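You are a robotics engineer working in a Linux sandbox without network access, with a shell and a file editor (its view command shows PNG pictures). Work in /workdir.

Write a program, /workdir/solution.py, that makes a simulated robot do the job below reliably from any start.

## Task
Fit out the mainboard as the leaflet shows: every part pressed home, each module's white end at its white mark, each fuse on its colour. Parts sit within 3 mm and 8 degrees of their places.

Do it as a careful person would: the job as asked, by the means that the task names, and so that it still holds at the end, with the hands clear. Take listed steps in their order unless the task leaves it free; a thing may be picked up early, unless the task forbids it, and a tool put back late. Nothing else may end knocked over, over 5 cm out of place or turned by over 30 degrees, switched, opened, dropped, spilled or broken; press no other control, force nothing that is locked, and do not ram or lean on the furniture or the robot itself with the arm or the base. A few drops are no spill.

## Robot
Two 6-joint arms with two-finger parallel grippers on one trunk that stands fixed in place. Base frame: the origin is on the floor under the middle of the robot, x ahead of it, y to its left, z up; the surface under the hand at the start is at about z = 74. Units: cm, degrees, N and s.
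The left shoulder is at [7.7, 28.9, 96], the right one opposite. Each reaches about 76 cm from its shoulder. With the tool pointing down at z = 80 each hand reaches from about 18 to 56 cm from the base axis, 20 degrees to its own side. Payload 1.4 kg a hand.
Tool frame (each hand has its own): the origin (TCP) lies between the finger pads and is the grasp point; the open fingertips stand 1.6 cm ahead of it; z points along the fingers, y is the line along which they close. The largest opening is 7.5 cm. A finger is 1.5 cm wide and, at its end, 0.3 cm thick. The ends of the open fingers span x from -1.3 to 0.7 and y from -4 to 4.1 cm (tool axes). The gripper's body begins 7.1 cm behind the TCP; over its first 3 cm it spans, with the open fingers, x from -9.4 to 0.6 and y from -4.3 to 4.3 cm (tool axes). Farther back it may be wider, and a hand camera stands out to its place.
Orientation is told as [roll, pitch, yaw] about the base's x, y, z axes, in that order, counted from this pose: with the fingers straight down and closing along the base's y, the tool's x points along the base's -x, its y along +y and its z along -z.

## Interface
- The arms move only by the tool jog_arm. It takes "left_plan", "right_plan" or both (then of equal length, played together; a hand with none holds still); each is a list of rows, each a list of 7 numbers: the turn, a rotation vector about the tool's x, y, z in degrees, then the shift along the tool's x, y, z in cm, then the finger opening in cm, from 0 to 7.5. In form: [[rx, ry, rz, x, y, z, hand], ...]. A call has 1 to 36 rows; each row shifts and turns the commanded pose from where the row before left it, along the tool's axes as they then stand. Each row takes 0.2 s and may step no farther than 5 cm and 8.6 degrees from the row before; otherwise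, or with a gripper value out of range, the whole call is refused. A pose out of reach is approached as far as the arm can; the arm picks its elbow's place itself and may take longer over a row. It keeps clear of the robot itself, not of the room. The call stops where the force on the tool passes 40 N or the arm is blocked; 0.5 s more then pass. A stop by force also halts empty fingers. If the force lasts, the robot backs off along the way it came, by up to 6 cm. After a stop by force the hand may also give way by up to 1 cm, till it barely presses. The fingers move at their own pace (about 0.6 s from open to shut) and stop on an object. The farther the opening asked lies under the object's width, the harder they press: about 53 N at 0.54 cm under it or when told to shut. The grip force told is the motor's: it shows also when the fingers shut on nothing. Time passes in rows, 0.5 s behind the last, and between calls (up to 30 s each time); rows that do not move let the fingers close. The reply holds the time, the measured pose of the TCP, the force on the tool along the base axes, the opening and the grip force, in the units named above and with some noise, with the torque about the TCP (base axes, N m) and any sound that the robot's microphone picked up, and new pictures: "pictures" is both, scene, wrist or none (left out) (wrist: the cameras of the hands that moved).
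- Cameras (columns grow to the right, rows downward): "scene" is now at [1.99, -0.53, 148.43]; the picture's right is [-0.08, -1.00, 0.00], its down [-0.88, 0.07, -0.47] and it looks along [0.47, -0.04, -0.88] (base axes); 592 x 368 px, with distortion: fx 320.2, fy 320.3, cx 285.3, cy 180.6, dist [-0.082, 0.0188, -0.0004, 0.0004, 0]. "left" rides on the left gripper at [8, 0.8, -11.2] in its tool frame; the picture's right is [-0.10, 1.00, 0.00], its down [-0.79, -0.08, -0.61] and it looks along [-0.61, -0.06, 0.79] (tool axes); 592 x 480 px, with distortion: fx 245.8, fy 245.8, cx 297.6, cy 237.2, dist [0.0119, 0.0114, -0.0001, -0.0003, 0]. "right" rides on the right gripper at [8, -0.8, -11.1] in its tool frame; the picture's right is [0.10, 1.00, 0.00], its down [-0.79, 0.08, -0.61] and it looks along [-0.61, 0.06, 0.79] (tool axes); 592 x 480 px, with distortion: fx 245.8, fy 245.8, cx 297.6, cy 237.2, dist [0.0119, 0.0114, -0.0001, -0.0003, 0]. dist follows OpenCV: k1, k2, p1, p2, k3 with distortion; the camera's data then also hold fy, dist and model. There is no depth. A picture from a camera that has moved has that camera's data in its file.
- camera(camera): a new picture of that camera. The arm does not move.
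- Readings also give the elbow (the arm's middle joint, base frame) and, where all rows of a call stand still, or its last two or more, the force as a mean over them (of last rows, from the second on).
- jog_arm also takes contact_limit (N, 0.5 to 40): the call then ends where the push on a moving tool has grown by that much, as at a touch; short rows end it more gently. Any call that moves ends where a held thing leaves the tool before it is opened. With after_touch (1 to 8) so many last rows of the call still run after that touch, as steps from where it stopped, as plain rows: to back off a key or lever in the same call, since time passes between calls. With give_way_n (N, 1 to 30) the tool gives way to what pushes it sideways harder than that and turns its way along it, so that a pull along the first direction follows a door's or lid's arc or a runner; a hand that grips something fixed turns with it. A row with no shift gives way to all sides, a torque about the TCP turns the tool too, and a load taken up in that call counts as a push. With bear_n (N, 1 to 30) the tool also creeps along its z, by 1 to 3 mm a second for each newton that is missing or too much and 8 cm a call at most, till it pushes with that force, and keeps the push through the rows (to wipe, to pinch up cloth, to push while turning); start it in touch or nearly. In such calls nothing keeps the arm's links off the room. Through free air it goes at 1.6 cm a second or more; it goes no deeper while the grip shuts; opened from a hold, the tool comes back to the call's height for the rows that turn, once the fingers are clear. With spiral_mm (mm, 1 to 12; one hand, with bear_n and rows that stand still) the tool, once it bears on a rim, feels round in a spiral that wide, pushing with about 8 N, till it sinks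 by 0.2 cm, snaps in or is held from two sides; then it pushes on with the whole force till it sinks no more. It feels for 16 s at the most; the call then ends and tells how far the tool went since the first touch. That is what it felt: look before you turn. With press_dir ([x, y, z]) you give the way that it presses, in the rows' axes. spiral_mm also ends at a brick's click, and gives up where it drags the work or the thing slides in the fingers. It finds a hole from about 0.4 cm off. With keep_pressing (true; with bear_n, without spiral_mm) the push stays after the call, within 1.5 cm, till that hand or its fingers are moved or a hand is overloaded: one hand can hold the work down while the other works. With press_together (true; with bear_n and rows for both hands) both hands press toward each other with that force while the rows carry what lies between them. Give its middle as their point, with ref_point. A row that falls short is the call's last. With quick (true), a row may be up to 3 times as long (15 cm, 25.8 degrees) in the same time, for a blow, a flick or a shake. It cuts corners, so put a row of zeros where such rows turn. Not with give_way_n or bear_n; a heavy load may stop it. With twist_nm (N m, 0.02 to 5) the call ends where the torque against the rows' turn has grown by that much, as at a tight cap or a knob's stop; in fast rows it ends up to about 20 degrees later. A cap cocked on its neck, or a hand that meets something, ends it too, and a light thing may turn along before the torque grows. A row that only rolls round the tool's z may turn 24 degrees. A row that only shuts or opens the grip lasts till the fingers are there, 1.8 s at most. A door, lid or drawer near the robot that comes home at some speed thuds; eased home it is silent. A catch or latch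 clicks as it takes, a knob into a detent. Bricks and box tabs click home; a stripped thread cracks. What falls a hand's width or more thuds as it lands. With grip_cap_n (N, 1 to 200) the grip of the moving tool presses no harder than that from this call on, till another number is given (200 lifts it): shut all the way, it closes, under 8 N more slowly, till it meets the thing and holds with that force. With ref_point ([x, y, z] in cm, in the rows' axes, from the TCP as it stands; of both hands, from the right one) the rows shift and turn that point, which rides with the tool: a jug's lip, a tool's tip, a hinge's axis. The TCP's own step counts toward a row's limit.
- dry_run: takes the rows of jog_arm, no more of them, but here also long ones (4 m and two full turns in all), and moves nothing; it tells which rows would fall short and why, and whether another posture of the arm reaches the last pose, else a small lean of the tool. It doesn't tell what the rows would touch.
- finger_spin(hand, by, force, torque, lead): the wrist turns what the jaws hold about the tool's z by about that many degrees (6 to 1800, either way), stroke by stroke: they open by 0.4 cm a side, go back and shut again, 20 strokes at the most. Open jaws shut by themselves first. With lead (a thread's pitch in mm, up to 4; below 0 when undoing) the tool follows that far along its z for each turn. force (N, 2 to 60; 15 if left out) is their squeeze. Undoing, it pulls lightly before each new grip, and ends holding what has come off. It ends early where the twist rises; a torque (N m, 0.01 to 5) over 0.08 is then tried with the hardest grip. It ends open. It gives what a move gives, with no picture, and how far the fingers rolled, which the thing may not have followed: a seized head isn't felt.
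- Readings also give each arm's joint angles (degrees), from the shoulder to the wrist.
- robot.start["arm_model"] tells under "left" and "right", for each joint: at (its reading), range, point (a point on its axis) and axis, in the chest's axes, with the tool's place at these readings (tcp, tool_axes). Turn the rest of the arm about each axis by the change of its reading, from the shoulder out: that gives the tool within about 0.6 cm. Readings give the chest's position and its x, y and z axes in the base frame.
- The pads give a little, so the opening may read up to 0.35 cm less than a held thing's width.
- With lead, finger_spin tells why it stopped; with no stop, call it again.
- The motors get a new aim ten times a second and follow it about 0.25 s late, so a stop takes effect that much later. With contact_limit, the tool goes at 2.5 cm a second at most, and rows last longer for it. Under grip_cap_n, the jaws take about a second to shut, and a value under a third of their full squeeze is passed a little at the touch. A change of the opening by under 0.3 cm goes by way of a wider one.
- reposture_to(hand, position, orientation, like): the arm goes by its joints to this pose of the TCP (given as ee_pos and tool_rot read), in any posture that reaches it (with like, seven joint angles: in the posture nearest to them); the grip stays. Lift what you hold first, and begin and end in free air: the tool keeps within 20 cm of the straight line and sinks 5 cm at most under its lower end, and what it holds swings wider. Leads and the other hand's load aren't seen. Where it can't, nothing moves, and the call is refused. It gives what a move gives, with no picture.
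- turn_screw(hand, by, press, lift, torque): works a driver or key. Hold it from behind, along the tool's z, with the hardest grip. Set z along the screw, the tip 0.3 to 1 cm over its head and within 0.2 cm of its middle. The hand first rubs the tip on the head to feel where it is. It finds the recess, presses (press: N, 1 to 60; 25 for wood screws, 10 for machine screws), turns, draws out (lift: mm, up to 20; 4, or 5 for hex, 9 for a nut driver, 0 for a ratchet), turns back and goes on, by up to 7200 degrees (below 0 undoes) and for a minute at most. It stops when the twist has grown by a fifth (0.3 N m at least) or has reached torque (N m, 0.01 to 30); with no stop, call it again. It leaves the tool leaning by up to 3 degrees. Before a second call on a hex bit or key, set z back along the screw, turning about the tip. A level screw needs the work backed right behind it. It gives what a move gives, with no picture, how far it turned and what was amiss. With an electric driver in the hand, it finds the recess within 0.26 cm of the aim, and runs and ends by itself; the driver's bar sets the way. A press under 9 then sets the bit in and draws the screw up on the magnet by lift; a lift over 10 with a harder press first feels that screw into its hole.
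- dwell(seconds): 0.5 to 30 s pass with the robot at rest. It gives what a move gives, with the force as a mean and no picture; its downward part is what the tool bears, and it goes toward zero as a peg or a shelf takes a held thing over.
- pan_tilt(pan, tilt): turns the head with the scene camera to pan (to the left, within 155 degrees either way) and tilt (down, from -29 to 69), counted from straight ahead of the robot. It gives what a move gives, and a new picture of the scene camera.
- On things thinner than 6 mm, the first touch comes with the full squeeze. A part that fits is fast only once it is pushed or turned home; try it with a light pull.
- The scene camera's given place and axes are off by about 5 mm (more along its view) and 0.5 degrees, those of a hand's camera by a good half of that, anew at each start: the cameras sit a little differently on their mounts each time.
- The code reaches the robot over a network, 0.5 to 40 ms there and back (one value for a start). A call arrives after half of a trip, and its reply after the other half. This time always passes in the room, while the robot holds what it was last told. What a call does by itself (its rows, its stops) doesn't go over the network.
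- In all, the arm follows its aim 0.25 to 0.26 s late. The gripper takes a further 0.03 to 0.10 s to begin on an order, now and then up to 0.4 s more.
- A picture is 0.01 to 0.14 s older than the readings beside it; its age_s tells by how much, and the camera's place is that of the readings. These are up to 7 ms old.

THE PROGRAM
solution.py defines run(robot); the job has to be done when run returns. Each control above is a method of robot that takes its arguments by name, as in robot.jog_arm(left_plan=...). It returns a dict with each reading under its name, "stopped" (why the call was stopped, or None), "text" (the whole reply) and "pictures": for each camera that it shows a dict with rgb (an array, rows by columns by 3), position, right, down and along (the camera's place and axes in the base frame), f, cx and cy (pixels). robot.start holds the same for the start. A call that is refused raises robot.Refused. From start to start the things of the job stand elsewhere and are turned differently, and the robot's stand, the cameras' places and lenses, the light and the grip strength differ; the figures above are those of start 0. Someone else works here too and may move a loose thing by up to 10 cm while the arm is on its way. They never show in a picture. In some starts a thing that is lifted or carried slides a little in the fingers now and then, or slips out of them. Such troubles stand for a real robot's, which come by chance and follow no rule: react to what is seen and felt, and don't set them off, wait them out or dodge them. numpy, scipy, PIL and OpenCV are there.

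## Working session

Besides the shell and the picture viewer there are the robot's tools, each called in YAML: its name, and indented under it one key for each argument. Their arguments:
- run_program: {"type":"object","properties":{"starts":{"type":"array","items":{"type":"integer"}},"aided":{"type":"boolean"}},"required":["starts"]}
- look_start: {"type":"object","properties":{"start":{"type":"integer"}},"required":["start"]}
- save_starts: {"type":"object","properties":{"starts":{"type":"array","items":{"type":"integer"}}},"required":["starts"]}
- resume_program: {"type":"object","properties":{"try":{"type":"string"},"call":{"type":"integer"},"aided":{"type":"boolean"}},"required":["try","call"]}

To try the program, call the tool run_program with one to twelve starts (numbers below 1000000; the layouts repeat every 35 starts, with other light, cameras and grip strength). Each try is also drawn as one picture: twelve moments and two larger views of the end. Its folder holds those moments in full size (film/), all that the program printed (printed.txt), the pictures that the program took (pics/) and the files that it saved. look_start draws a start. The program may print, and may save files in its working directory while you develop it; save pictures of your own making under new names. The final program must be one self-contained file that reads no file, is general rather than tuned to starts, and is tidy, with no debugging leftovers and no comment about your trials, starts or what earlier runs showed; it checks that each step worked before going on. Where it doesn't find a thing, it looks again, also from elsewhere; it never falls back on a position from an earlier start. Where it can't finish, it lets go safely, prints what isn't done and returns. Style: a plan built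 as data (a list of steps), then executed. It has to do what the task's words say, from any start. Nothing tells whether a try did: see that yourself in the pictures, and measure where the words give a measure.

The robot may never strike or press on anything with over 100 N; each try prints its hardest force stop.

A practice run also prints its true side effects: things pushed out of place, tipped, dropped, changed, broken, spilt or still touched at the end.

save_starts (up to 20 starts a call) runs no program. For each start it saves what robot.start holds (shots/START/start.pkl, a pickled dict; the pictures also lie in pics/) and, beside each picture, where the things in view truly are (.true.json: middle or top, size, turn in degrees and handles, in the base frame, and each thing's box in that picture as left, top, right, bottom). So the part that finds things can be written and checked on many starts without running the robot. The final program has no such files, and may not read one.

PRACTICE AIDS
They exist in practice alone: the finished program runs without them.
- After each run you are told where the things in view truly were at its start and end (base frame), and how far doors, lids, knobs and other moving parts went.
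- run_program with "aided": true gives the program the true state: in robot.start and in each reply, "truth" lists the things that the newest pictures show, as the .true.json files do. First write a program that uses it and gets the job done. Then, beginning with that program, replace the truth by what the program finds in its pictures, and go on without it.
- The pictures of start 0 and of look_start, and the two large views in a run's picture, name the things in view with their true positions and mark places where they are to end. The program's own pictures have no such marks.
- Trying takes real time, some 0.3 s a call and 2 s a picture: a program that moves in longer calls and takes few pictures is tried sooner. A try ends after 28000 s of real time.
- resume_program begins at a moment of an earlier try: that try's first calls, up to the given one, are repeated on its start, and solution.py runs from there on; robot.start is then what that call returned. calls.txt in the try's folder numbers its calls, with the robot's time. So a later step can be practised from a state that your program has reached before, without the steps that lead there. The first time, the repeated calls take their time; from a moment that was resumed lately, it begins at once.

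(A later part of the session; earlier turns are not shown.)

```bash
cd /workdir; cat src/s4_arm.py src/s5_plan.py
```

```text
# ----------------------------------------------------------------------------------------- arms

JOINTS = [0, 1, 3, 4, 5, 6]
SQUARE = np.array([0, 0, 90, 90, 90, 0.0])  # the posture in which every joint lies along a base axis
WIDEST = 7.5


class Trouble(Exception):
    """Something did not go as planned."""


class Stopped(Trouble):
    """A move ended early."""


class Linkage:
    """An arm's geometry: a turret, three joints in one upright plane, and two more at the wrist."""

    def __init__(self, model, chest):
        self.at, self.limits = np.array(model["at"])[JOINTS], np.array(model["range"])[JOINTS]
        self.points = carry(chest, np.array(model["point"])[JOINTS])
        self.axes = unit(np.array(model["axis"])[JOINTS]) @ chest[:3, :3].T
        self.end = chest @ frame(model["tcp"], squared_up(np.array(model["tool_axes"]).T))
        (self.points, self.axes, self.end), self.at = self.chain(SQUARE), SQUARE
        self.wrist = np.r_[self.points[5, :2], self.points[4, 2]]

    def chain(self, angles):
        """Each joint's point and axis, and the tool's pose."""
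        pose, points, axes = np.eye(4), [], []
        for point, axis, change in zip(self.points, self.axes, angles - self.at):
            points.append(carry(pose, point))
            axes.append(pose[:3, :3] @ axis)
            pose = pose @ frame(point, turn(axis * change)) @ frame(-point)
        return np.array(points), np.array(axes), pose @ self.end

    def solve(self, poses):
        """The joint angles for one tool pose or a stack of them; the arm is stretched for one too far."""
        def flat(vector):
            return vector[0] + 1j * vector[2]

        rotation = poses[..., :3, :3] @ self.end[:3, :3].T
        out = poses[..., :3, 3] + rotation @ (self.wrist - self.end[:3, 3]) - self.points[0]
        heading = np.arctan2(out[..., 1], out[..., 0])
        cos, sin = np.cos(heading), np.sin(heading)
        pitch = np.arctan2(cos * rotation[..., 0, 2] + sin * rotation[..., 1, 2], rotation[..., 2, 2])
        side = cos[..., None] * rotation[..., 1, :] - sin[..., None] * rotation[..., 0, :]
        roll, spin = -np.arcsin(np.clip(side[..., 2], -1, 1)), np.arctan2(side[..., 0], side[..., 1])
        upper, fore = flat(self.points[2] - self.points[1]), flat(self.points[3] - self.points[2])
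        span = (norm(out[..., :2]) + 1j * out[..., 2] + flat(self.points[0] - self.points[1])
                + flat(self.points[3] - self.wrist) * np.exp(-1j * pitch))
        fold = (abs(span) ** 2 - abs(upper) ** 2 - abs(fore) ** 2) / (2 * abs(upper * fore))
        elbow = np.angle(fore / upper) + np.arccos(np.clip(fold, -1, 1))
        shoulder = np.angle((upper + fore * np.exp(-1j * elbow)) / span)
        signs = np.sign((self.axes * [Z, Y, Y, Y, X, Z]).sum(1))
        return SQUARE + signs * np.degrees(np.stack([heading, shoulder, elbow, pitch - shoulder - elbow, roll, spin], -1))


def camera_pose(picture):
    return frame(picture["position"], squared_up(np.array([picture["right"], picture["down"], picture["along"]]).T))


def between(a, b, shift, angle):
    """Evenly spaced poses from just after a up to b, at most `shift` cm and `angle` degrees apart."""
    twist = twist_between(a, b)
    count = int(max(norm(twist[:3]) / shift, norm(twist[3:]) / angle)) + 1
    return [frame(a[:3, 3] + twist[:3] * k / count, turn(twist[3:] * k / count) @ a[:3, :3]) for k in range(1, count + 1)]


class Arm:
    """One arm.  Poses given to it and told by it are true ones: its readings are corrected by `errors`."""

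    # Six joint offsets, the wrist's sag per 10 cm of overhang, and a twist between flange and fingers.
    USUAL_ERRORS = np.array([0, 0, 0, 0, 0, 0, 0.7, 0, 0, 0, 0, 0, 0])
    ERROR_SPREAD = np.array([3, 3, 3, 3, 3, 3, 0.3, 0.1, 0.1, 0.1, 0.3, 0.3, 0.3])
    STIFFNESS = np.array([80, 80, 80, 12, 12, 12.0])  # of the joints, in N m a radian

    def __init__(self, robot, side):
        self.robot, self.side, start = robot, side, robot.start
        self.linkage = Linkage(start["arm_model"][side], frame(start["chest position"], np.array(start["chest axes"]).T))
        self.errors, self.opening, self.outward = self.USUAL_ERRORS, WIDEST, Y * (1 if side == "left" else -1)
        self.note(start)
        self.rebase()
        self.mount = self.given_mount = inverse(self.read) @ camera_pose(start["pictures"][side])

    def note(self, reply):
        rotation = Rotation.from_euler("xyz", reply[f"{self.side}_tool_rot"], degrees=True).as_matrix()
        self.read = frame(reply[f"{self.side}_ee_pos"], rotation @ TOOL_DOWN)
        self.gap, self.lift = reply[f"{self.side}_finger_gap"], reply[f"{self.side}_ft_force"][2]

    @property
    def tool(self):
        return self.corrected(self.read, self.errors)

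    def corrected(self, read, errors):
        """The true pose of the tool for a pose as it is read."""
        angles = self.linkage.solve(read)
        points, axes, ideal = self.linkage.chain(angles)
        overhang = np.cross(carry(ideal, (-3, 0, -9)) - points[3], -Z) @ axes[3] / 10
        true = self.linkage.chain(angles + errors[:6] + np.eye(6)[3] * errors[6] * overhang)[2]
        return true @ inverse(ideal) @ read @ nudge(errors[7:])

    def angles(self, poses):
        """The joint readings, near enough, at true poses."""
        return self.linkage.solve(poses) - self.errors[:6]

    def as_read(self, pose):
        """The reading at which the tool has a true pose."""
        read = self.linkage.chain(self.angles(pose))[2]
        for _ in range(2):
            read = pose @ inverse(self.corrected(read, self.errors)) @ read
        return read

    def ease(self, poses):
        """About how many degrees the arm keeps from its joints' limits, full stretch and the trunk."""
        angles, limits = self.angles(poses), self.linkage.limits
        room = np.minimum(angles - limits[:, 0], limits[:, 1] - angles).min(-1)
        rear = (poses @ np.array([[9, -4.4, -4.4], [0, 0, 0], [-12, -17, -24], [1, 1, 1]]))[..., :2, :]
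        trunk = np.hypot(rear[..., 0, :], np.maximum(abs(rear[..., 1, :]) - 30, 0)).min(-1)
        return np.minimum.reduce([room - 6, (angles[..., 2] - 28) / 2, (trunk - 10) * 3])

    def follow(self, path, rest=0):
        """Lead the commanded pose through poses that are given as read."""
        steps = [inverse(a) @ b for a, b in zip([self.aim, *path], path)] + [np.eye(4)] * rest
        rows = [[*map(float, turn_of(step)), *map(float, step[:3, 3]), float(self.opening)] for step in steps]
        for first in range(0, len(rows), 36):
            reply = self.robot.jog_arm(**{f"{self.side}_plan": rows[first:first + 36]}, pictures="none")
            self.note(reply)
            if reply["stopped"]:
                self.rebase()
                raise Stopped(reply["stopped"])
        self.aim = [self.aim, *path][-1]

    def rebase(self):
        """In free air: count further moves from where the tool has got to, which makes up for its lag."""
        self.aim = self.slack_aim = self.read

    def lead(self, poses, pace):
        """The path that takes off any push and then joins true poses by straight lines, `pace` cm a row."""
        path = [] if self.aim is self.slack_aim else between(self.aim, self.slack_aim, 3, 7)
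        for pose in poses:
            path += between(self.slack_aim, read := self.as_read(pose), pace, 8)
            self.slack_aim = read
        return path

    def move(self, *poses, pace=1.5, rest=0):
        self.follow(self.lead(poses, pace), rest)
        self.slack_aim = self.aim
        lag = twist_between(self.aim, self.read)
        if norm(lag[:3]) > 2.2 or norm(lag[3:]) > 7:
            self.rebase()
            raise Stopped(f"the {self.side} hand fell short")

    def wound(self, point, force):
        """The aim that winds the soft joints up so that a point of the blocked tool pushes with a force."""
        angles = self.linkage.solve(self.slack_aim)
        points, axes, tool = self.linkage.chain(angles)
        torques = np.cross(axes, carry(tool, point) - points) @ force / 100
        return self.linkage.chain(angles + np.degrees(torques / self.STIFFNESS))[2] @ inverse(tool) @ self.slack_aim

    def press(self, pose, point, forces, rise=0.0, stir=0.0, twist=0.0):
        """Come down on a pose from `rise` cm above and push a point of the tool down with each force in turn.

        Meanwhile the aim circles by `stir` cm and swings about the upright by `twist` degrees.
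        """
        if rise:
            path = self.lead([shifted(pose, Z * rise)], 2)
            self.aim, start = self.slack_aim, self.aim
            path, self.aim = path + self.lead([pose], 0.4), start
        else:
            path, self.slack_aim = [], self.as_read(pose)
        for k, force in enumerate(forces):
            phase, fade = k * np.pi / 3, min(1, (len(forces) - 1 - k) / 3)
            aim = self.wound(point, -Z * force)
            centre = frame(carry(aim, point))
            aim = centre @ nudge(fade * np.array([stir * np.cos(phase), stir * np.sin(phase), 0, 0, 0, twist * np.sin(1.5 * phase)])) @ inverse(centre) @ aim
            path += between([self.aim, *path][-1], aim, 4, 8)
        self.follow(path, rest=1)

    def set_opening(self, opening):
        self.opening = float(np.clip(opening, 0, WIDEST))
        self.follow([], rest=1)

    def route(self, pose):
        """The true poses by which evenly turning joints would take the tool to a pose."""
        first, last = self.angles(self.tool), self.angles(pose)
        shares = np.linspace(0, 1, int(abs(last - first).max() / 3) + 2)
        return [self.linkage.chain(first + share * (last - first) + self.errors[:6])[2] for share in shares]

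    def picture(self):
        picture = self.robot.camera(camera=self.side)["pictures"][self.side]
        self.read = camera_pose(picture) @ inverse(self.given_mount)
        return picture

    def look(self):
        return self.view(self.picture(), self.read)

    def view(self, picture, read):
        tool = self.corrected(read, self.errors)
        return View(picture, tool @ self.mount, [(fingers(self.gap), tool), (PALM, tool)])

    def find_fingers(self, pictures):
        """Correct the camera's place on the hand by where it sees the wide open fingers."""
        shape = fingers(WIDEST)
        near_tips = shape.edge_points[:, 2] > -4
        shape.edge_points, shape.edge_ways = shape.edge_points[near_tips], shape.edge_ways[near_tips]
        views = [View(picture, self.mount) for picture in pictures]
        found = fit(shape, np.eye(4), views, slack=[0.3, 0.3, 0.3, 0.15, 0.15, 0.15], searches=(7, 5, 3, 2, 2))
        self.mount = inverse(found.pose) @ self.mount
        self.field = View(pictures[0], self.mount, [(fingers(WIDEST), np.eye(4)), (PALM, np.eye(4))])


def calibrate(arms, rough, sightings):
    """Fit the arms' errors, and the board's pose from a rough one, to a list of sightings of the board.

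    A sighting holds the arm, its reading and the board's pose in its camera's frame.
    """
    count = len(Arm.USUAL_ERRORS)

    def board_pose(values):
        return frame(values[:3], turn(Z * values[3]))

    def misfit(values):
        errors = dict(zip(arms, values[4:].reshape(-1, count)))
        terms = [(values[:4] - guess[:4]) / [1, 1, 0.2, 0.6]]
        terms += [(errors[arm] - Arm.USUAL_ERRORS) / Arm.ERROR_SPREAD for arm in arms]
        for arm, read, seen in sightings:
            board = arm.corrected(read, errors[arm]) @ arm.mount @ seen
            terms.append(twist_between(board, board_pose(values)) / ([0.12] * 3 + [0.25] * 3))
        return np.concatenate(terms)

    guess = np.r_[rough[:3, 3], turn_of(rough)[2], np.concatenate([arm.errors for arm in arms])]
    values = least_squares(misfit, guess, loss="soft_l1", ftol=1e-5).x
    for arm, errors in zip(arms, values[4:].reshape(-1, count)):
        arm.errors = errors
    return board_pose(values)


# ------------------------------------------------------------------------------------- planning

class Ground:
    """How high things stand over the table, on a grid, for checking where the hand has room."""

    CORNER, CELL, CELLS = np.array([0.0, -62.0]), 0.1, (900, 1240)
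    MARGINS = (0.1, 0.3, 0.6, 1.0, 1.6)

    def __init__(self, things, clutter=None):
        heights, things = np.full(self.CELLS, -1000, "f4"), [*things, (PLINTH, np.eye(4))]
        for corners in sorted((c for shape, pose in things for c in carry(pose, shape.corners)), key=lambda c: c[:, 2].max()):
            cv2.fillConvexPoly(heights, cv2.convexHull(self.cells(corners)[:, ::-1].copy()), float(corners[:, 2].max()))
        if clutter is not None:
            heights = np.maximum(heights, cv2.resize(clutter, self.CELLS[::-1], interpolation=cv2.INTER_NEAREST))
        self.tops, layers = heights, []
        for step in range(1, round(self.MARGINS[-1] / self.CELL) + 1):
            heights = cv2.dilate(heights, cv2.getStructuringElement((cv2.MORPH_RECT, cv2.MORPH_CROSS)[step % 2], (3, 3)))
            layers += [heights + margin for margin in self.MARGINS if round(margin / self.CELL) == step]
        self.layers = np.array(layers)

    def cells(self, points):
        return np.clip((points[..., :2] - self.CORNER) / self.CELL + 0.5, 0, np.array(self.CELLS) - 1).astype("i4")

    def height(self, points):
        """The height that keeps the widest margin at each point."""
        return self.layers[-1][tuple(np.moveaxis(self.cells(points), -1, 0))]

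    def level(self, spot):
        """The middling height of the surface around a spot."""
        row, column = self.cells(spot)
        return max(TABLE, float(np.median(self.tops[max(row - 8, 0):row + 9, max(column - 8, 0):column + 9])))

    def room(self, points):
        """For each set of points, how many of the margins all of them keep."""
        rows, columns = np.moveaxis(self.cells(points), -1, 0)
        return sum((points[..., 2] > layer[rows, columns]).all(-1).astype(int) for layer in self.layers)


def pointing(yaw, tilt, roll=0):
    """The tool's orientation; a tilt below zero lowers the camera and sends the fingers away from it."""
    return turn(Z * yaw) @ turn(Y * tilt) @ turn(X * roll) @ TOOL_DOWN


def hand_points(opening):
    return np.vstack([fingers(opening, pitch=0.45).edge_points, fingers(opening).points, HAND.edge_points, HAND.points])


class Holds:
    """All the ways to take a kind of part: across its x or its y, from every side in steps of 6 degrees."""

    def __init__(self, kind):
        self.kind, tools, self.axes = kind, [], []
        for yaw, tilt in itertools.product((0, 90, 180, 270), range(-180, 180, 6)):
            tool = frame(kind.grip, pointing(yaw, tilt)) @ frame(-Z)
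            for rest in RESTS[kind]:
                if self.natural(rest @ tool):
                    upright = rest[2, 2] > 0.99
                    short = (kind.lowest if upright else 0.02) - carry(rest @ tool, FINGERTIPS)[:, 2].min()
                    tool = shifted(tool, rest[2, :3] * (short if upright else max(short, 0)))
            if kind in FUSES.values() and abs(tilt) < 50:
                tool = shifted(tool, Z * max(0, kind.lowest - carry(tool, FINGERTIPS)[:, 2].min()))
            tools.append(tool)
            self.axes.append(1 - yaw // 90 % 2)
        self.tools, self.axes = np.array(tools), np.array(self.axes)

    @staticmethod
    def natural(tools):
        """Whether the fingers close about level and come from above."""
        tilt = np.degrees(np.arctan2(tools[..., 2, 0], -tools[..., 2, 2]))
        return (abs(tools[..., 2, 1]) < 0.42) & (tilt > -49.5) & (tilt < 43.5)

    def opening(self, hold, play):
        return self.kind.widths[self.axes[hold]] + 2 * play

    def costs(self, poses, arms, ground, play):
        """For each pose of the part, each arm and each hold: how awkward it is; infinite where it can't be."""
        tools = np.asarray(poses)[:, None] @ self.tools
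        costs = np.full((len(poses), len(arms), len(self.tools)), np.inf)
        for axis in (0, 1):
            where = np.nonzero(self.natural(tools) & (self.axes == axis))
            chosen = tools[where]
            ease = np.array([arm.ease(chosen) for arm in arms])
            reached = ease.max(0) > 0
            where, chosen, ease = tuple(index[reached] for index in where), chosen[reached], ease[:, reached]
            points = carry_all(chosen, hand_points(self.kind.widths[axis] + 2 * play))
            crowding = np.array([np.inf, 3, 1, 0.4, 0.1, 0])[ground.room(points)]
            lean = np.degrees(np.arccos(np.clip(-chosen[:, 2, 2], -1, 1)))
            cost = crowding + (lean / 45) ** 2 + 6 * abs(chosen[:, 2, 1]) + 1.5 * np.exp(-np.maximum(ease, 0) / 4)
            costs[where[0], :, where[1]] = np.where(ease > 0, cost, np.inf).T
        return costs


HOLDS = {kind: Holds(kind) for kind in KINDS}
PICK_PLAY, RELEASE_PLAY = 0.8, 0.35  # how far each open finger stands off the part
REGRIP_COST = 2.5


def seatings(kind, seat):
    """The poses in which a part counts as seated."""
    return [seat] if kind.keyed else [seat, seat @ frame(rotation=turn(Z * 180))]


def free_spots(ground, table, board, count=14):
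    """Some well spread places on the bare table, as roomy and as handy for the arms as can be had."""
    free = table & (cv2.resize(ground.layers[0], table.shape[::-1], interpolation=cv2.INTER_AREA) < -999)
    cell = Ground.CELL * Ground.CELLS[0] / len(free)
    room = cv2.distanceTransform(free.astype("u1"), cv2.DIST_L2, 5) * cell
    places = Ground.CORNER + cell * (np.moveaxis(np.indices(free.shape), 0, -1) + 0.5)
    merit = np.where(room > 3.2, np.minimum(room, 6) - 0.1 * norm(places - [36, board[1, 3] / 2]), -np.inf)
    spots = []
    while len(spots) < count and merit.max() > -np.inf:
        spots.append(places[np.unravel_index(merit.argmax(), merit.shape)])
        merit[norm(places - spots[-1]) < 5] = -np.inf
    return spots


def plan_move(part, seat, arms, ground, spots, penalties):
    """The next move toward a seat: (arm, hold, where to set the part down or None to plug it in, the seated pose).

    `penalties` is added to the cost of each arm and hold with which the part could be taken now.
    """
    holds, kind = HOLDS[part.kind], part.kind
    take = holds.costs([part.pose], arms, ground, PICK_PLAY)[0] + penalties
    seats = seatings(kind, seat)
    plug_in = holds.costs([shifted(pose, Z * 0.3) for pose in seats], arms, ground, RELEASE_PLAY)
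    plug_in += 6.0 * (holds.tools[:, 2, 0] < -0.5) if kind in FUSES.values() else 1.0 * (holds.axes == 0)
    finish, goal = plug_in.min(0), np.full(take.shape, -1)
    stops = []
    if (take + finish).min() > take.min() + finish.min() + REGRIP_COST:
        alike = max(RESTS[kind], key=lambda rest: rest[2, :3] @ part.pose[2, :3])
        rests = [alike] if alike[2, 2] > 0.99 or kind in FUSES.values() and abs(alike[2, 1]) > 0.9 else RESTS[kind]
        stops = [frame((*spot, TABLE), turn(Z * yaw)) @ rest for spot in spots for yaw in range(0, 360, 20) for rest in rests]
    if stops:
        handle = holds.costs(stops, arms, ground, PICK_PLAY)
        for _ in range(4):
            onward = handle + (handle + finish).min((1, 2))[:, None, None] + REGRIP_COST
            goal = np.where(onward.min(0) < finish, onward.argmin(0), goal)
            finish = np.minimum(finish, onward.min(0))
    best = np.unravel_index((take + finish).argmin(), take.shape)
    P('plan', kind.name, 'cost', (take + finish)[best], 'take', take[best], 'stops', len(stops))  #D
    if np.isinf((take + finish)[best]):
        raise Trouble(f"no way to bring the {kind.name} to its socket")
    return arms[best[0]], best[1], stops[goal[best]] if goal[best] >= 0 else None, seats[plug_in[:, best[0], best[1]].argmin()]
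```

```bash
cd /workdir; cat src/s6_bench.py
```

```text
# ---------------------------------------------------------------------------------------- bench

def columns(places, heights):
    """The points at some heights over each of some places on the table."""
    return np.insert(places, 2, TABLE, -1)[..., None, :] + np.outer(heights, Z)


def cell(spot):
    """The index of the place nearest to a spot."""
    return tuple(((spot[:2] - Ground.CORNER) // 0.5).clip(0, np.array(Bench.PLACES.shape[:2]) - 1).astype(int))


class Bench:
    """What is known of the table and the things on it, and how to move over it."""

    LEVELS, WALL = np.array([0, 0.8, 1.6, 2.4, 3.2, 4.5, 6]), 28.0
    PLACES = Ground.CORNER + 0.5 * (np.moveaxis(np.indices((180, 248)), 0, -1) + 0.5)

    def __init__(self, robot):
        self.robot, self.arms = robot, [Arm(robot, "left"), Arm(robot, "right")]
        self.board, self.rack, self.loose, self.seated = None, None, [], []
        self.extent = np.zeros(self.PLACES.shape[:2], bool)  # which of the places are on the table
        self.clutter = np.zeros(self.PLACES.shape[:2], "f4")  # how high other things stand on them
        self.busy, self.eyes = None, [np.zeros(3)]

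    def fitted(self, board):
        return [(BOARD, board), *[(shape, board @ seat) for shape, seat in self.seated]]

    def things(self, but=None):
        board = [] if self.board is None else self.fitted(self.board)
        return [*board, *self.stand(), *[part.thing for part in self.loose if part is not but]]

    def ground(self, but=None):
        return Ground(self.things(but), np.where(self.clutter > 0, TABLE + self.clutter, -1000).astype("f4"))

    def travel(self, arm, pose, grip=None):
        """Take a hand to a pose, rising over whatever lies between, after parking the other."""
        if self.busy not in (None, arm):
            self.park(self.busy)
        self.busy = arm
        points = np.vstack([hand_points(arm.opening), *([carry(grip.held, grip.kind.shape.points)] if grip else [])])
        ground, direct, routes = self.ground(), np.array(arm.route(pose)), []
        bow = np.sin(np.linspace(0, np.pi, len(direct))).clip(0) ** 0.5
        for detour in (0, -7, 7, -14):
            route = np.array([shifted(step, X * detour * share) for step, share in zip(direct, bow)])
            swept = carry_all(route, points)
            lifts = (np.maximum(ground.height(swept), TABLE + 3.5) + 0.5 - swept[..., 2]).max(1).clip(0)
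            route[:, 2, 3] += maximum_filter1d(lifts, 7)
            routes.append((lifts.max() + 0.8 * abs(detour) + max(0, -4 - arm.ease(route).min()), route))
        route = min(routes, key=lambda option: option[0])[1]
        P('  travel', [round(r[0], 1) for r in routes], len(route)) if routes[0][0] > 9 else 0  #D
        arm.rebase()
        arm.move(*route[:-1:2], route[-1], pose, pace=4.8, rest=1)
        arm.rebase()

    def park(self, arm):
        self.busy = arm
        self.travel(arm, frame((23, 0, TABLE + 25) + 47 * arm.outward, pointing(30 * arm.outward[1], 0)))
        self.busy = None

    def outlooks(self, arm, points):
        """Safe poses for a hand to look from, and how well, from 0 to 1, each one shows each point."""
        grid = itertools.product(range(20, 64, 6), range(-12, 40, 7), (11, 18), range(-75, 76, 30), (15, 0, -15, -30), (-15, 0, 15))
        poses = np.array([frame((x, 0, TABLE + z) + y * arm.outward, pointing(*angles)) for x, y, z, *angles in grid])
        poses = poses[arm.ease(poses) > 5]
        hands = carry_all(poses, np.vstack([HAND.points, fingers(WIDEST).points]))
        poses = poses[(hands[..., 2] > self.ground().height(hands) + 1.5).all(1)]
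        local = (points - poses[:, None, :3, 3]) @ poses[:, :3, :3]
        return poses, arm.field.sees(local, 20) * plainness(points - carry_all(poses, arm.mount[None, :3, 3]))

    def set_up(self):
        """Find the board from above, then calibrate both arms on it; give the pictures taken."""
        for arm in self.arms:
            arm.find_fingers([self.robot.start["pictures"][arm.side]])
            self.park(arm)
        for pan, tilt in ((0, 58), (15, 50), (-15, 50), (0, 67)):
            picture = self.robot.pan_tilt(pan=pan, tilt=tilt)["pictures"]["scene"]
            overview = View(picture, camera_pose(picture))
            found = locate_board(overview, frame((48, 0, TABLE)), 18, range(-12, 13, 6))
            P('overview', found.share, found.count, found.pose[:3, 3], turn_of(found.pose))  #D
            if found.share > 0.6:
                break
        else:
            raise Trouble("the board is not to be seen")
        self.board = rough = frame((*found.pose[:2, 3], TABLE), turn(Z * turn_of(found.pose)[2]))
        self.find_table(overview)
        sightings, shots = [], []
        for arm in self.arms:
            poses, merits = self.outlooks(arm, carry(self.board, [(x, y, DECK) for x in (-6, 0, 6) for y in (-9, 0, 9)]))
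            poses = poses[((merits > 0).sum(1) >= 7) & (merits.sum(1) > 2.2)]
            postures = arm.angles(poses) * [2, 2, 2, 1, 1, 0.4]
            chosen, pictures = [norm(postures - postures.mean(0)).argmin()], []
            while len(chosen) < 7:
                chosen.append(norm(postures[:, None] - postures[chosen]).min(1).argmax())
            P('calibration views', len(poses))  #D
            for pose in poses[chosen]:
                self.travel(arm, pose)
                pictures.append(arm.picture())
                shots.append((arm, arm.read, pictures[-1]))
                view = arm.view(pictures[-1], arm.read)
                found = locate_board(view, self.board, 4)
                P(arm.side, found.share, found.count, twist_between(self.board, found.pose))  #D
                if found.share > 0.6 and found.count > 150:
                    sightings.append((arm, arm.read, inverse(view.pose) @ found.pose))
                    self.board = calibrate(self.arms, rough, sightings)
            arm.find_fingers(pictures)
        self.board = calibrate(self.arms, rough, sightings)
        overview.pose = self.board @ inverse(rough) @ overview.pose
        P('calibrated', self.board[:3, 3], turn_of(self.board), *[arm.errors[:7] for arm in self.arms])  #D
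        self.find_table(overview)
        return [overview, *[arm.view(picture, read) for arm, read, picture in shots]]

    def find_table(self, view):
        """Mark the places on the table, and wall off those where something tall hides its far edge."""
        bare = view.shows_table(columns(self.PLACES, np.arange(0, 60, 2)), [(BOARD, self.board)])
        _, labels, stats, _ = cv2.connectedComponentsWithStats(bare[..., 0].astype("u1"))
        largest = (labels == 1 + stats[1:, cv2.CC_STAT_AREA].argmax()).astype("u1")
        table = cv2.fillConvexPoly(0 * largest, cv2.convexHull(cv2.findNonZero(largest)), 1)
        walled = (~bare.any(-1) & (self.PLACES[..., 0] > self.board[0, 3] + 8)).astype("u1")
        self.clutter = self.WALL * cv2.morphologyEx(walled, cv2.MORPH_OPEN, np.ones((5, 5))).astype("f4")
        self.extent = cv2.erode((table > self.clutter).astype("u1"), np.ones((5, 5))) > 0
        self.chart([view], self.extent)

    def chart(self, views, region):
        """Set how high unknown things stand: up to where the bare table shows through the air above them."""
        points = columns(self.PLACES[region], self.LEVELS)
        seen, clear = np.zeros((2, *points.shape[:2]))
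        for view in views:
            steep = unit(points - view.eye)[..., 2] < -0.5
            seen += steep & view.sees(points)
            clear += steep & view.shows_table(points, self.things())
        empty = (clear >= np.maximum(1, 0.3 * seen)) | (self.LEVELS == self.LEVELS[-1])
        self.clutter[region] = np.where(seen[:, 0] > 0, self.LEVELS[empty.argmax(1)], self.clutter[region])

    def scan(self, points, enough):
        """Views, from new places if possible, that between them show points about `enough` well."""
        options = [(arm, *self.outlooks(arm, points)) for arm in self.arms]
        shown, chosen = np.zeros(len(points)), []
        while len(chosen) < 12:
            gains = [(np.minimum(shown + merits, enough) - shown).sum(1) * (1 if arm is self.busy else 0.9)
                     * (0.6 + 0.08 * norm(carry_all(poses, arm.mount[None, :3, 3]) - self.eyes).min(1).clip(0, 5))
                     for arm, poses, merits in options]
            side = np.argmax([gain.max() for gain in gains])
            arm, poses, merits = options[side]
            best = gains[side].argmax()
            if gains[side][best] < 0.015 * enough * len(points):
                break
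            chosen.append((arm, poses[best]))
            shown = np.minimum(shown + merits[best], enough)
            self.eyes.append(carry(poses[best], arm.mount[:3, 3]))
        P('scan', len(chosen), 'cover', np.percentile(shown / enough, [1, 5, 20, 50]))  #D
        views = []
        for arm, pose in sorted(chosen, key=lambda choice: (choice[0] is not self.busy, choice[0].side, choice[1][0, 3])):
            arm.opening = WIDEST
            self.travel(arm, pose)
            views.append(arm.look())
        return views

    def find_rack(self, views, region):
        """Fit the fuse stand to the best of the white patches of about its size."""
        found = []
        for view in views:
            for spot, area in view.blobs(["white"], self.fitted(self.board), TABLE + 0.5):
                if 14 < area < 55 and region[cell(spot)] and view.merit(spot) > 0.25:
                    pose, patch = frame((*spot[:2], TABLE)), Patch(view, spot + (CUBE - 0.5) * [11, 11, 1], 1.5, cells=80)
                    tries = [patch.slide(RACK, spun(pose, RACK, angle), {PAINT["black"]: 4}) for angle in range(0, 180, 6)]
                    rack = fit(RACK, max(tries, key=lambda m: m[0])[1], [view], (), [0.6, 0.6, 0.15, 0.5, 0.5, 5], (5, 3, 2, 2))
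                    found.append((rack.share * min(1, rack.count / 120) * patch.agreement(RACK, rack.pose, "white"), rack.pose))
        P('racks', np.array([q for q, _ in found]), [pose[:2, 3].round(1).tolist() for q, pose in found if q > .4][:3]); LAST['racks'] = found  #D
        best, pose = max(found, key=lambda rack: rack[0], default=(0, None))
        self.rack = pose if best > 0.4 else self.rack

    def find_parts(self, views, region, wanted, awry):
        """Add the parts that explain coloured patches, up to the wanted number of each kind.

        With `awry` they may also be toppled, or lie on the fuse stand or the board.
        """
        seeds, tried = [], []
        for hues in (("blue", "sky"), ("green",), ("red",), ("yellow",)):
            kinds = [kind for kind in KINDS if kind.hue in hues and wanted.count(kind) > self.count(kind) * awry]
            for view in views if kinds else []:
                things = self.things() if not awry else self.things_in(view)
                seeds += [(view.merit(spot) * min(area, 1.5), view, spot, kinds) for spot, area in view.blobs(hues, things, TABLE + 1)
                          if 0.3 < area < 10 and region[cell(spot)] and view.merit(spot) > 0.3]
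        supports = Ground([*self.fitted(self.board), *self.stand()])
        for _, view, spot, kinds in sorted(seeds, key=lambda seed: -seed[0]):
            pixel = view.project(spot)[0]
            if (any(part.kind.hue in [kind.hue for kind in kinds] and cv2.pointPolygonTest(view.outline(around(*part.thing, 0.3)), pixel, False) > 0 for part in self.loose)
                    or sum(its_kinds is kinds and norm(spot - its_spot) < 2 for its_spot, its_kinds in tried) >= 2):
                continue
            tried.append((spot, kinds))
            leaning, level = awry and supports.height(spot) > TABLE, supports.level(spot) if awry else TABLE
            middle = view.on_level(pixel, level + 0.7)
            witnesses = sorted((other for other in views if other is not view), key=lambda other: -other.merit(around(RELAY.shape, frame(middle - Z), 0.3)).mean())
            witnesses = [other for other in witnesses[:3] if other.merit(middle) > 0.2]
            guesses = [(kind, pose) for kind in kinds for pose in attitudes(kind, awry, leaning)]
            part = identify([view, *witnesses], middle - 0.7 * Z, guesses, self.things(), leaning)
            P('seed', spot[:2], len(guesses), len(witnesses), part and (part.kind.name, part.middle, round(part.quality, 2))); LAST.setdefault('found', []).append((view, part, self.things()))  #D
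            if part and part.quality > 0.6 and all(norm(part.middle - other.middle) > 1.2 for other in self.loose):
                self.loose.append(part)
        self.loose.sort(key=lambda part: -part.quality)
        self.loose = [part for n, part in enumerate(self.loose) if [other.kind for other in self.loose[:n]].count(part.kind) < wanted.count(part.kind)]

    def count(self, kind):
        return sum(part.kind is kind for part in self.loose)

    def stand(self):
        return [] if self.rack is None else [(RACK, self.rack)]

    def things_in(self, view):
        """The known things, with the board where a view has it."""
        return [*self.fitted(self.see_board(view, self.board)), *self.stand(), *[part.thing for part in self.loose]]

    def see_board(self, view, guess, others=()):
        """The board's pose as a view has it."""
        found = fit(BOARD, guess, [view], [*self.fitted(guess)[1:], *others], [0.6, 0.6, 0.6, 1, 1, 1], (10, 7, 5, 3, 2, 2))
        P('  board', found.share, found.count, twist_between(guess, found.pose))  #D
        return found.pose
```

```bash
cd /workdir; cat src/s7_job.py; cat dbg.py ed.py build.py x1.py
```

```text
# ------------------------------------------------------------------------------------------ job

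@dataclass(frozen=True)
class Step:
    name: str
    kind: Kind
    at: tuple  # the socket's middle on the board

    @property
    def seat(self):
        return frame((*self.at, self.kind.rim - self.kind.depth))


PLAN = [
    Step("screen module", SCREEN, (-4.2, 4.3)),
    Step("processor module", PROCESSOR, (-4.0, 8.5)),
    *[Step(f"driver module {n}", DRIVER, (1.2, y)) for n, y in enumerate(AXES_Y, 1)],
    *[Step(f"relay {n}", RELAY, (x, -0.5)) for n, x in enumerate(RELAY_X, 1)],
    *[Step(f"{colour} fuse", FUSES[colour], (-4.0, y)) for colour, y in FUSE_Y.items()],
    *[Step(f"terminal plug {n}", PLUG, (5.55, y)) for n, y in enumerate(AXES_Y, 1)],
]


def sight_slack(view, point, along, across, angle):
    """A fit's slack that differs along the line of sight, where a picture tells least, and across it."""
    ray = unit(point - view.eye)
    slack = np.diag([across ** 2] * 3 + [angle ** 2] * 3)
    slack[:3, :3] += (along ** 2 - across ** 2) * np.outer(ray, ray)
    return slack


class Grip:
    """A part in a hand."""

    def __init__(self, arm, kind, axis, pose):
        """`axis` is the part's own axis along which the flat pads hold it square and in their middle."""
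        self.arm, self.kind, self.axis = arm, kind, axis
        held = inverse(arm.tool) @ pose
        way = held[:3, axis] * np.sign(held[1, axis])
        pivot = carry(held, kind.grip)
        self.held = frame(pivot * [1, 0, 1], turn(np.degrees(np.cross(way, Y)))) @ frame(-pivot) @ held

    @property
    def pose(self):
        return self.arm.tool @ self.held

    def tool_for(self, pose):
        return pose @ inverse(self.held)

    def refit(self, view, others, along, across, angle):
        """Fit the part in the hand, letting it slide and pivot between the pads."""
        shape, closing = self.kind.shape, self.arm.tool[:3, 1]
        tightness = np.linalg.inv(sight_slack(view, carry(self.pose, shape.middle), along, across, angle))
        tightness[:3, :3] += np.outer(closing, closing) / 0.04 ** 2
        tightness[3:, 3:] += (np.eye(3) - np.outer(closing, closing)) / 0.4 ** 2
        return fit(shape, self.pose, [view], others, np.linalg.inv(tightness), (4, 3, 2, 2))

    def check(self, view, others):
        """See whether the part still sits in the fingers as it did."""
        if self.arm.gap < 0.25:
            raise Trouble(f"the {self.kind.name} is not in the hand")
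        kept, moved = self.refit(view, others, 0.002, 0.004, 0.1), self.refit(view, others, 0.04, 0.2, 2)
        P('  held', kept.share, moved.share, moved.count, twist_between(self.pose, moved.pose), 'gap', self.arm.gap)  #D
        if moved.share > kept.share + 0.12:
            self.held = inverse(self.arm.tool) @ moved.pose

    def let_go(self):
        self.arm.move(rest=1)
        self.arm.set_opening(self.arm.gap + 2 * RELEASE_PLAY + 0.1)
        self.arm.rebase()
        self.arm.move(shifted(self.arm.tool, Z * 3), pace=0.9, rest=1)


class Job(Bench):
    """Moves the parts from the table into their sockets."""

    def take(self, arm, part, hold):
        """Pick a part up; give the grip, or None if the part is no longer as it was thought to be."""
        shape, holds = part.kind.shape, HOLDS[part.kind]

        def target():
            return part.pose @ holds.tools[hold]

        def tips_at(height):
            return shifted(target(), Z * (height - carry(target(), FINGERTIPS)[:, 2].min()))

        def look(tag):
            view = arm.look()
            found = fit(shape, part.pose, [view], others, sight_slack(view, part.middle, 0.3, 0.3, 1.5), (6, 4, 3, 2, 2))
            P(tag, found.share, found.count, twist_between(part.pose, found.pose), 'foot', foot(shape, found.pose), 'tips over foot', carry(arm.tool, FINGERTIPS)[:, 2].min() - foot(shape, found.pose), 'F', arm.lift, 'off', twist_between(found.pose @ holds.tools[hold], arm.tool)); snap(G, view, [(shape, found.pose)], tag); dump(tag, (part.kind.name, view, arm.tool, arm.gap, found.pose, others))  #D
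            part.pose = found.pose

        arm.opening = min(holds.opening(hold, PICK_PLAY + 0.8), WIDEST)
        self.travel(arm, shifted(target(), Z * 5.5))
        if not self.confirm(arm.look(), part):
            return None
        arm.opening = holds.opening(hold, PICK_PLAY)
        others = self.things(part)
        arm.move(tips_at(carry(part.pose, shape.points)[:, 2].max() + 0.5), pace=1, rest=1)
        look('over')
        arm.rebase()
        tips = carry(target(), FINGERTIPS)[:, 2]
        if tips.min() < foot(shape, part.pose) + 0.25:
            for _ in range(3):
                arm.press(tips_at(foot(shape, part.pose) - 0.1), FINGERTIPS[tips.argmin()], [2, 4], rise=1.5)
                look('felt')
                if norm(twist_between(target(), arm.tool)[:2]) < 0.2:
                    break
                arm.move(tips_at(foot(shape, part.pose) + 1.5), rest=1)
                arm.rebase()
            arm.move(rest=1)
        else:
            arm.move(shifted(target(), Z * 0.1), pace=0.4, rest=1)
            for _ in range(3):
                if twist_between(target(), arm.tool)[2] < 0.15:
                    break
                arm.rebase()
                arm.move(target(), pace=0.3, rest=1)
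            look('ready')  #D
        grip = Grip(arm, part.kind, holds.axes[hold], part.pose)
        self.loose.remove(part)
        arm.set_opening(0)
        arm.rebase()
        arm.move(shifted(arm.tool, Z * 3), pace=1, rest=1)
        view = arm.look()
        found = grip.refit(view, others, 0.15, 0.25, 2)
        P('held', found.share, found.count, twist_between(grip.pose, found.pose), 'gap', arm.gap); snap(G, view, [(shape, found.pose)], 'held'); dump('held', (part.kind.name, view, arm.tool, arm.gap, found.pose, others))  #D
        grip.held = inverse(arm.tool) @ found.pose
        return grip

    def set_down(self, grip, pose):
        """Put a held part on the table."""
        arm, kind = grip.arm, grip.kind
        self.travel(arm, grip.tool_for(shifted(pose, Z * 2)), grip)
        grip.check(arm.look(), self.things())
        arm.press(grip.tool_for(shifted(pose, -Z * 0.3)), carry(grip.held @ inverse(pose), (*carry(pose, kind.shape.middle)[:2], TABLE)), [2, 4], rise=1.5)
        P('set down', arm.lift, twist_between(pose, grip.pose))  #D
        self.loose.append(Part(kind, shifted(pose, (grip.pose - pose)[:3, 3] * [1, 1, 0])))
        grip.let_go()

    def gauge(self, grip, seat, guesses, tag):
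        """The board as seen from here, how far the held part is from its seat, and the line of sight to it."""
        arm, kind = grip.arm, grip.kind
        view = arm.look()
        seen = self.see_board(view, [guess(view) for guess in guesses], [(kind.shape, grip.pose)])
        grip.check(view, self.fitted(seen))
        off = twist_between(seat, inverse(seen) @ grip.pose)
        P(tag, 'off', off, 'F', arm.lift, true_near(carry(grip.pose, kind.shape.middle))); snap(G, view, [(kind.shape, grip.pose), (BOARD, seen)], tag); dump(tag, (kind.name, view, arm.tool, arm.gap, grip.pose, self.fitted(seen), seat))  #D
        return seen, off, unit(carry(grip.pose, kind.shape.middle) - view.eye) @ seen[:3, :3]

    def plug_in(self, grip, seat):
        """Line a held part up over its socket, push it in and let go; `seat` is its pose on the board."""
        arm, kind, bias = grip.arm, grip.kind, np.zeros(6)

        def goal(height):
            return grip.tool_for(board @ frame(seat[:3, 3] + bias[:3] + Z * height, turn(bias[3:]) @ seat[:3, :3]))

        def nearest(off, ray, low, high):
            """The least distance from the socket's axis, between two heights, that the picture allows."""
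            places = off[:3] + np.linspace(-0.3, 0.3, 13)[:, None] * ray
            return np.hypot(norm(places[:, :2]), places[:, 2] - places[:, 2].clip(low, high)).min()

        self.travel(arm, grip.tool_for(self.board @ shifted(seat, Z * (kind.depth + 2))), grip)
        board = self.gauge(grip, seat, [lambda view: self.board], 'high')[0]
        for attempt in range(10):
            arm.press(goal(kind.depth - 0.15), grip.held[:3, 3], np.linspace(0.5, 5, 10), rise=2.2, stir=0.3, twist=1)
            seen, off, ray = self.gauge(grip, seat, [lambda view: board], 'peck')
            if nearest(off, ray, 0, kind.depth + 0.05) < 0.17:
                to_hand = inverse(arm.tool) @ shifted(seen, Z * 0.25)
                arm.press(goal(kind.depth - 0.3), grip.held[:3, 3], [10, 15, 20, 24])
                seen, pushed, its_ray = self.gauge(grip, seat, [lambda view: arm.tool @ to_hand], 'push')
                if nearest(pushed, its_ray, 0, 0.1) < 0.15:
                    break
            if off[2] > kind.depth - 0.35:
                off[:3] += ray * np.clip((kind.depth - off[2]) / ray[2], -0.3, 0.3)
            bias -= off * [0.8, 0.8, 0, 0.6, 0.6, 0.6]
        else:
            raise Trouble(f"the {kind.name} does not enter its socket")
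        arm.press(goal(0), grip.held[:3, 3], [10, 0])
        grip.let_go()
        return board

    def standing_out(self, arm, kind, seat, board):
        """How far the highest corner of a plugged part stands above where it belongs, and the board as seen."""
        view = arm.look()
        board = self.see_board(view, [board], [(kind.shape, board @ seat)])
        fits = [fit(kind.shape, board @ shifted(seat, Z * rise), [view], self.fitted(board), [0.02, 0.02, 0.2, 2, 2, 1], (3, 2, 2))
                for rise in (0, 0.25, 0.5)]
        found = max(fits, key=lambda found: found.share)
        P('seated?', found.share, found.count, twist_between(board @ seat, found.pose), true_near(carry(found.pose, kind.shape.middle))); snap(G, view, [(kind.shape, found.pose), (BOARD, board)], 'seated'); dump('seated', (kind.name, view, arm.tool, arm.gap, found.pose, self.fitted(board), seat))  #D
        return (inverse(board) @ found.pose - seat)[2, 3], board

    def press_home(self, arm, kind, seat, board):
        """Press on a plugged part's top with the shut fingers."""
        top = carry(board @ seat, (kind.grip[0], 0, kind.shape.high[2]))
        poses = [frame(top, pointing(yaw, tilt)) for tilt in range(0, -49, -6) for yaw in (0, -30, 30)]
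        pose = next((pose for pose in poses if arm.ease(pose @ frame(-1.6 * Z)) > 4), frame(top, arm.tool[:3, :3]))
        tips = FINGERTIPS @ pose[:3, :3].T
        pose = shifted(pose, -(tips.mean(0) if np.ptp(tips[:, 2]) < 0.05 else tips[tips[:, 2].argmin()]))
        arm.opening = 0
        arm.move(shifted(arm.tool, Z * 1.0), shifted(pose, Z * 2), pace=3)
        shift = (self.see_board(arm.look(), [board], [(kind.shape, board @ seat)]) - board) @ np.r_[seat[:3, 3], 1]
        pose = shifted(pose, shift[:3])
        arm.rebase()
        arm.press(pose, (0, 0, 1.6), [8, 16, 24], rise=1.5)
        snap(G, arm.look(), [(kind.shape, board @ seat)], 'press')  #D
        arm.move()
        arm.opening = 4.5
        arm.move(shifted(pose, Z * 2))

    def do(self, step):
        for _ in range(6):
            part = next(part for part in self.loose if part.kind is step.kind)
            ground = Ground(self.things(part), self.clutter)
            arm, hold, stop, seat = plan_move(part, self.board @ step.seat, self.arms, ground, free_spots(ground, self.table, self.board), 0)
            T = part.pose @ HOLDS[part.kind].tools[hold]; P('=====', step.name, arm.side, 'axis', HOLDS[part.kind].axes[hold], 'tilt', np.degrees(np.arctan2(T[2, 0], -T[2, 2])), part.middle, 'stop', None if stop is None else stop[:2, 3])  #D
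            grip = self.take(arm, part, hold)
            if grip and stop is not None:
                self.set_down(grip, stop)
                self.loose.insert(0, self.loose.pop())
            elif grip:
                seat = inverse(self.board) @ seat
                board = self.plug_in(grip, seat)
                for _ in range(2):
                    height, board = self.standing_out(arm, step.kind, seat, board)
                    if height < 9.07:
                        break
                    self.press_home(arm, step.kind, seat, board)
                self.seated.append((step.kind.shape, seat))
                return


import numpy as np,pickle,cv2,os,time,sys
np.set_printoptions(precision=2,suppress=True,linewidth=220)
OUT=None; N=[0]; T0=time.time(); LAST={}; SN=[0]; ON=[False]
def P(*a):
    global OUT
    if not ON[0]: return
    if OUT is None: OUT=open('out.txt','a')
    print(f'[{N[0]}]',*[f'{x:.2f}' if isinstance(x,(float,np.floating)) else x for x in a],file=OUT,flush=True)
class Rec:
    def __init__(s,r):
        s.r=r; s.start=r.start; s.Refused=r.Refused; s.f=open('log.txt','a'); LAST.update(r.start); ON[0]=True; N[0]=0; SN[0]=0
        global OUT; OUT=None
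        os.makedirs('snap',exist_ok=True)
    def __getattr__(s,name):
        def call(**k):
            t=time.time(); r=getattr(s.r,name)(**k); N[0]+=1; LAST.update(r)
            h='left' if 'left_plan' in k or k.get('camera')=='left' else 'right'
            extra=[l for l in r['text'].split('\n') if l.split(':')[0] not in r and 'allow a turn' not in l]
            pl=k.get(h+'_plan'); o={a:b for a,b in k.items() if 'plan' not in a and a!='pictures'}
            if name=='jog_arm': print(N[0],h[0],len(pl),np.sum(pl,0)[:6],'g%.2f'%pl[-1][6],o,'->',r[h+'_ee_pos'],r[h+'_tool_rot'],'F',r[h+'_ft_force'],'g',r[h+'_finger_gap'],r[h+'_finger_force'],r['stopped'],'t',r['time'],'%.1fs'%(time.time()-t),extra,file=s.f,flush=True)
            else: print(N[0],name,o,'t',r.get('time'),'%.1fs'%(time.time()-t),file=s.f,flush=True)
            if name=='jog_arm' and (o or r['stopped'] or extra): P('   call',o,r['stopped'],extra,'F',r[h+'_ft_force'])
            return r
        return call
def snap(G,v,things,txt='',half=None,n=300):
    if not ON[0]: return
    shape,pose=things[0]; c,z=v.project(G['carry'](pose,shape.middle)); h=half or max(shape.radius*1.6,3.0)*v.f/z; S=n/2/h
    M=np.array([[S,0,n/2-S*c[0]],[0,S,n/2-S*c[1]]]); im=cv2.warpAffine(v.rgb,M,(n,n),flags=cv2.INTER_CUBIC); im=((np.clip(im,0,255)/255)**.7*255).astype('u1')[:,:,::-1].copy()
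    for i,(shape,pose) in enumerate(things):
        e=G['find_edges'](v,shape,pose,things[:i]+things[i+1:],2)
        for u,o,w in zip(v.project(G['carry'](pose,shape.edge_points[e.index]))[0],e.offset,e.weight):
            p=M@[*u,1]; cv2.circle(im,(int(p[0]*8),int(p[1]*8)),5,(0,255,0) if w>0 and abs(o)<.7 else (255,0,255),-1,cv2.LINE_AA,3)
    if v.own_hand: im=im[::-1,::-1].copy()
    txt=f'{N[0]} {txt}'; cv2.putText(im,txt,(2,13),0,.42,(0,0,0),3); cv2.putText(im,txt,(2,13),0,.42,(255,255,255),1)
    SN[0]+=1; cv2.imwrite(f'snap/{N[0]:04d}_{SN[0]:03d}.png',im)
def dump(name,obj):
    if not ON[0]: return
    def enc(o):
        t=type(o).__name__
        if t=='View': return dict(view=1,rgb=cv2.imencode('.png',np.clip(o.rgb*.8+.5,0,255).astype('u1'))[1],pose=o.pose,f=o.f,centre=o.centre,size=o.size,own_hand=enc(o.own_hand),covered=np.packbits(o.covered))
        if t=='Shape': return dict(shape=1,paints=o.paints,corners=o.corners)
        if t in('list','tuple'): return [enc(x) for x in o]
        return o
    pickle.dump(enc(obj),open(f'snap/{N[0]:04d}_{name}.pkl','wb'))
def true_near(p):
    T=LAST.get('truth') or []
    if not T: return None
    t=min(T,key=lambda t:np.linalg.norm(np.array(t['centre'])-p)); return t['name'],t['centre'],t['yaw'],t['tilt']
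def sub(f,a,b,n=1):
    f='/workdir/src/'+{'1':'s1_geom','2':'s2_shapes','3':'s3_vision','4':'s4_arm','5':'s5_plan','6':'s6_bench','7':'s7_job'}[str(f)]+'.py'
    s=open(f).read(); assert s.count(a)>=1,(f,a); open(f,'w').write(s.replace(a,b,n))
def swap(f,start,end,new):
    f='/workdir/src/'+{'1':'s1_geom','2':'s2_shapes','3':'s3_vision','4':'s4_arm','5':'s5_plan','6':'s6_bench','7':'s7_job'}[str(f)]+'.py'
    s=open(f).read(); i=s.index(start); j=s.index(end,i+1) if end else len(s); open(f,'w').write(s[:i]+new+s[j:])
import glob,sys,re
s=''.join(open(f).read() for f in sorted(glob.glob('/workdir/src/s[0-9]_*.py'))).rstrip()+'\n'
open('/workdir/sol.py','w').write(s)
if len(sys.argv)>1:
    if sys.argv[1]=='final': s=''.join(l for l in s.splitlines(True) if not l.rstrip().endswith('#D'))
    elif sys.argv[1]!='dev': s+=open(sys.argv[1]).read()
    open('/workdir/solution.py','w').write(s)

def run(robot):
    robot=Rec(robot); job=Job(robot); views=job.set_up()
    region=job.extent&(norm(job.PLACES-job.board[:2,3])<31)
    points=np.c_[job.PLACES[::5,::5][region[::5,::5]],np.full(region[::5,::5].sum(),TABLE+1)]
    more=job.scan(points,0.8)
    dump('survey',(views,more,job.board,job.extent,job.clutter,[(a.errors,a.mount,a.given_mount) for a in job.arms]))
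```

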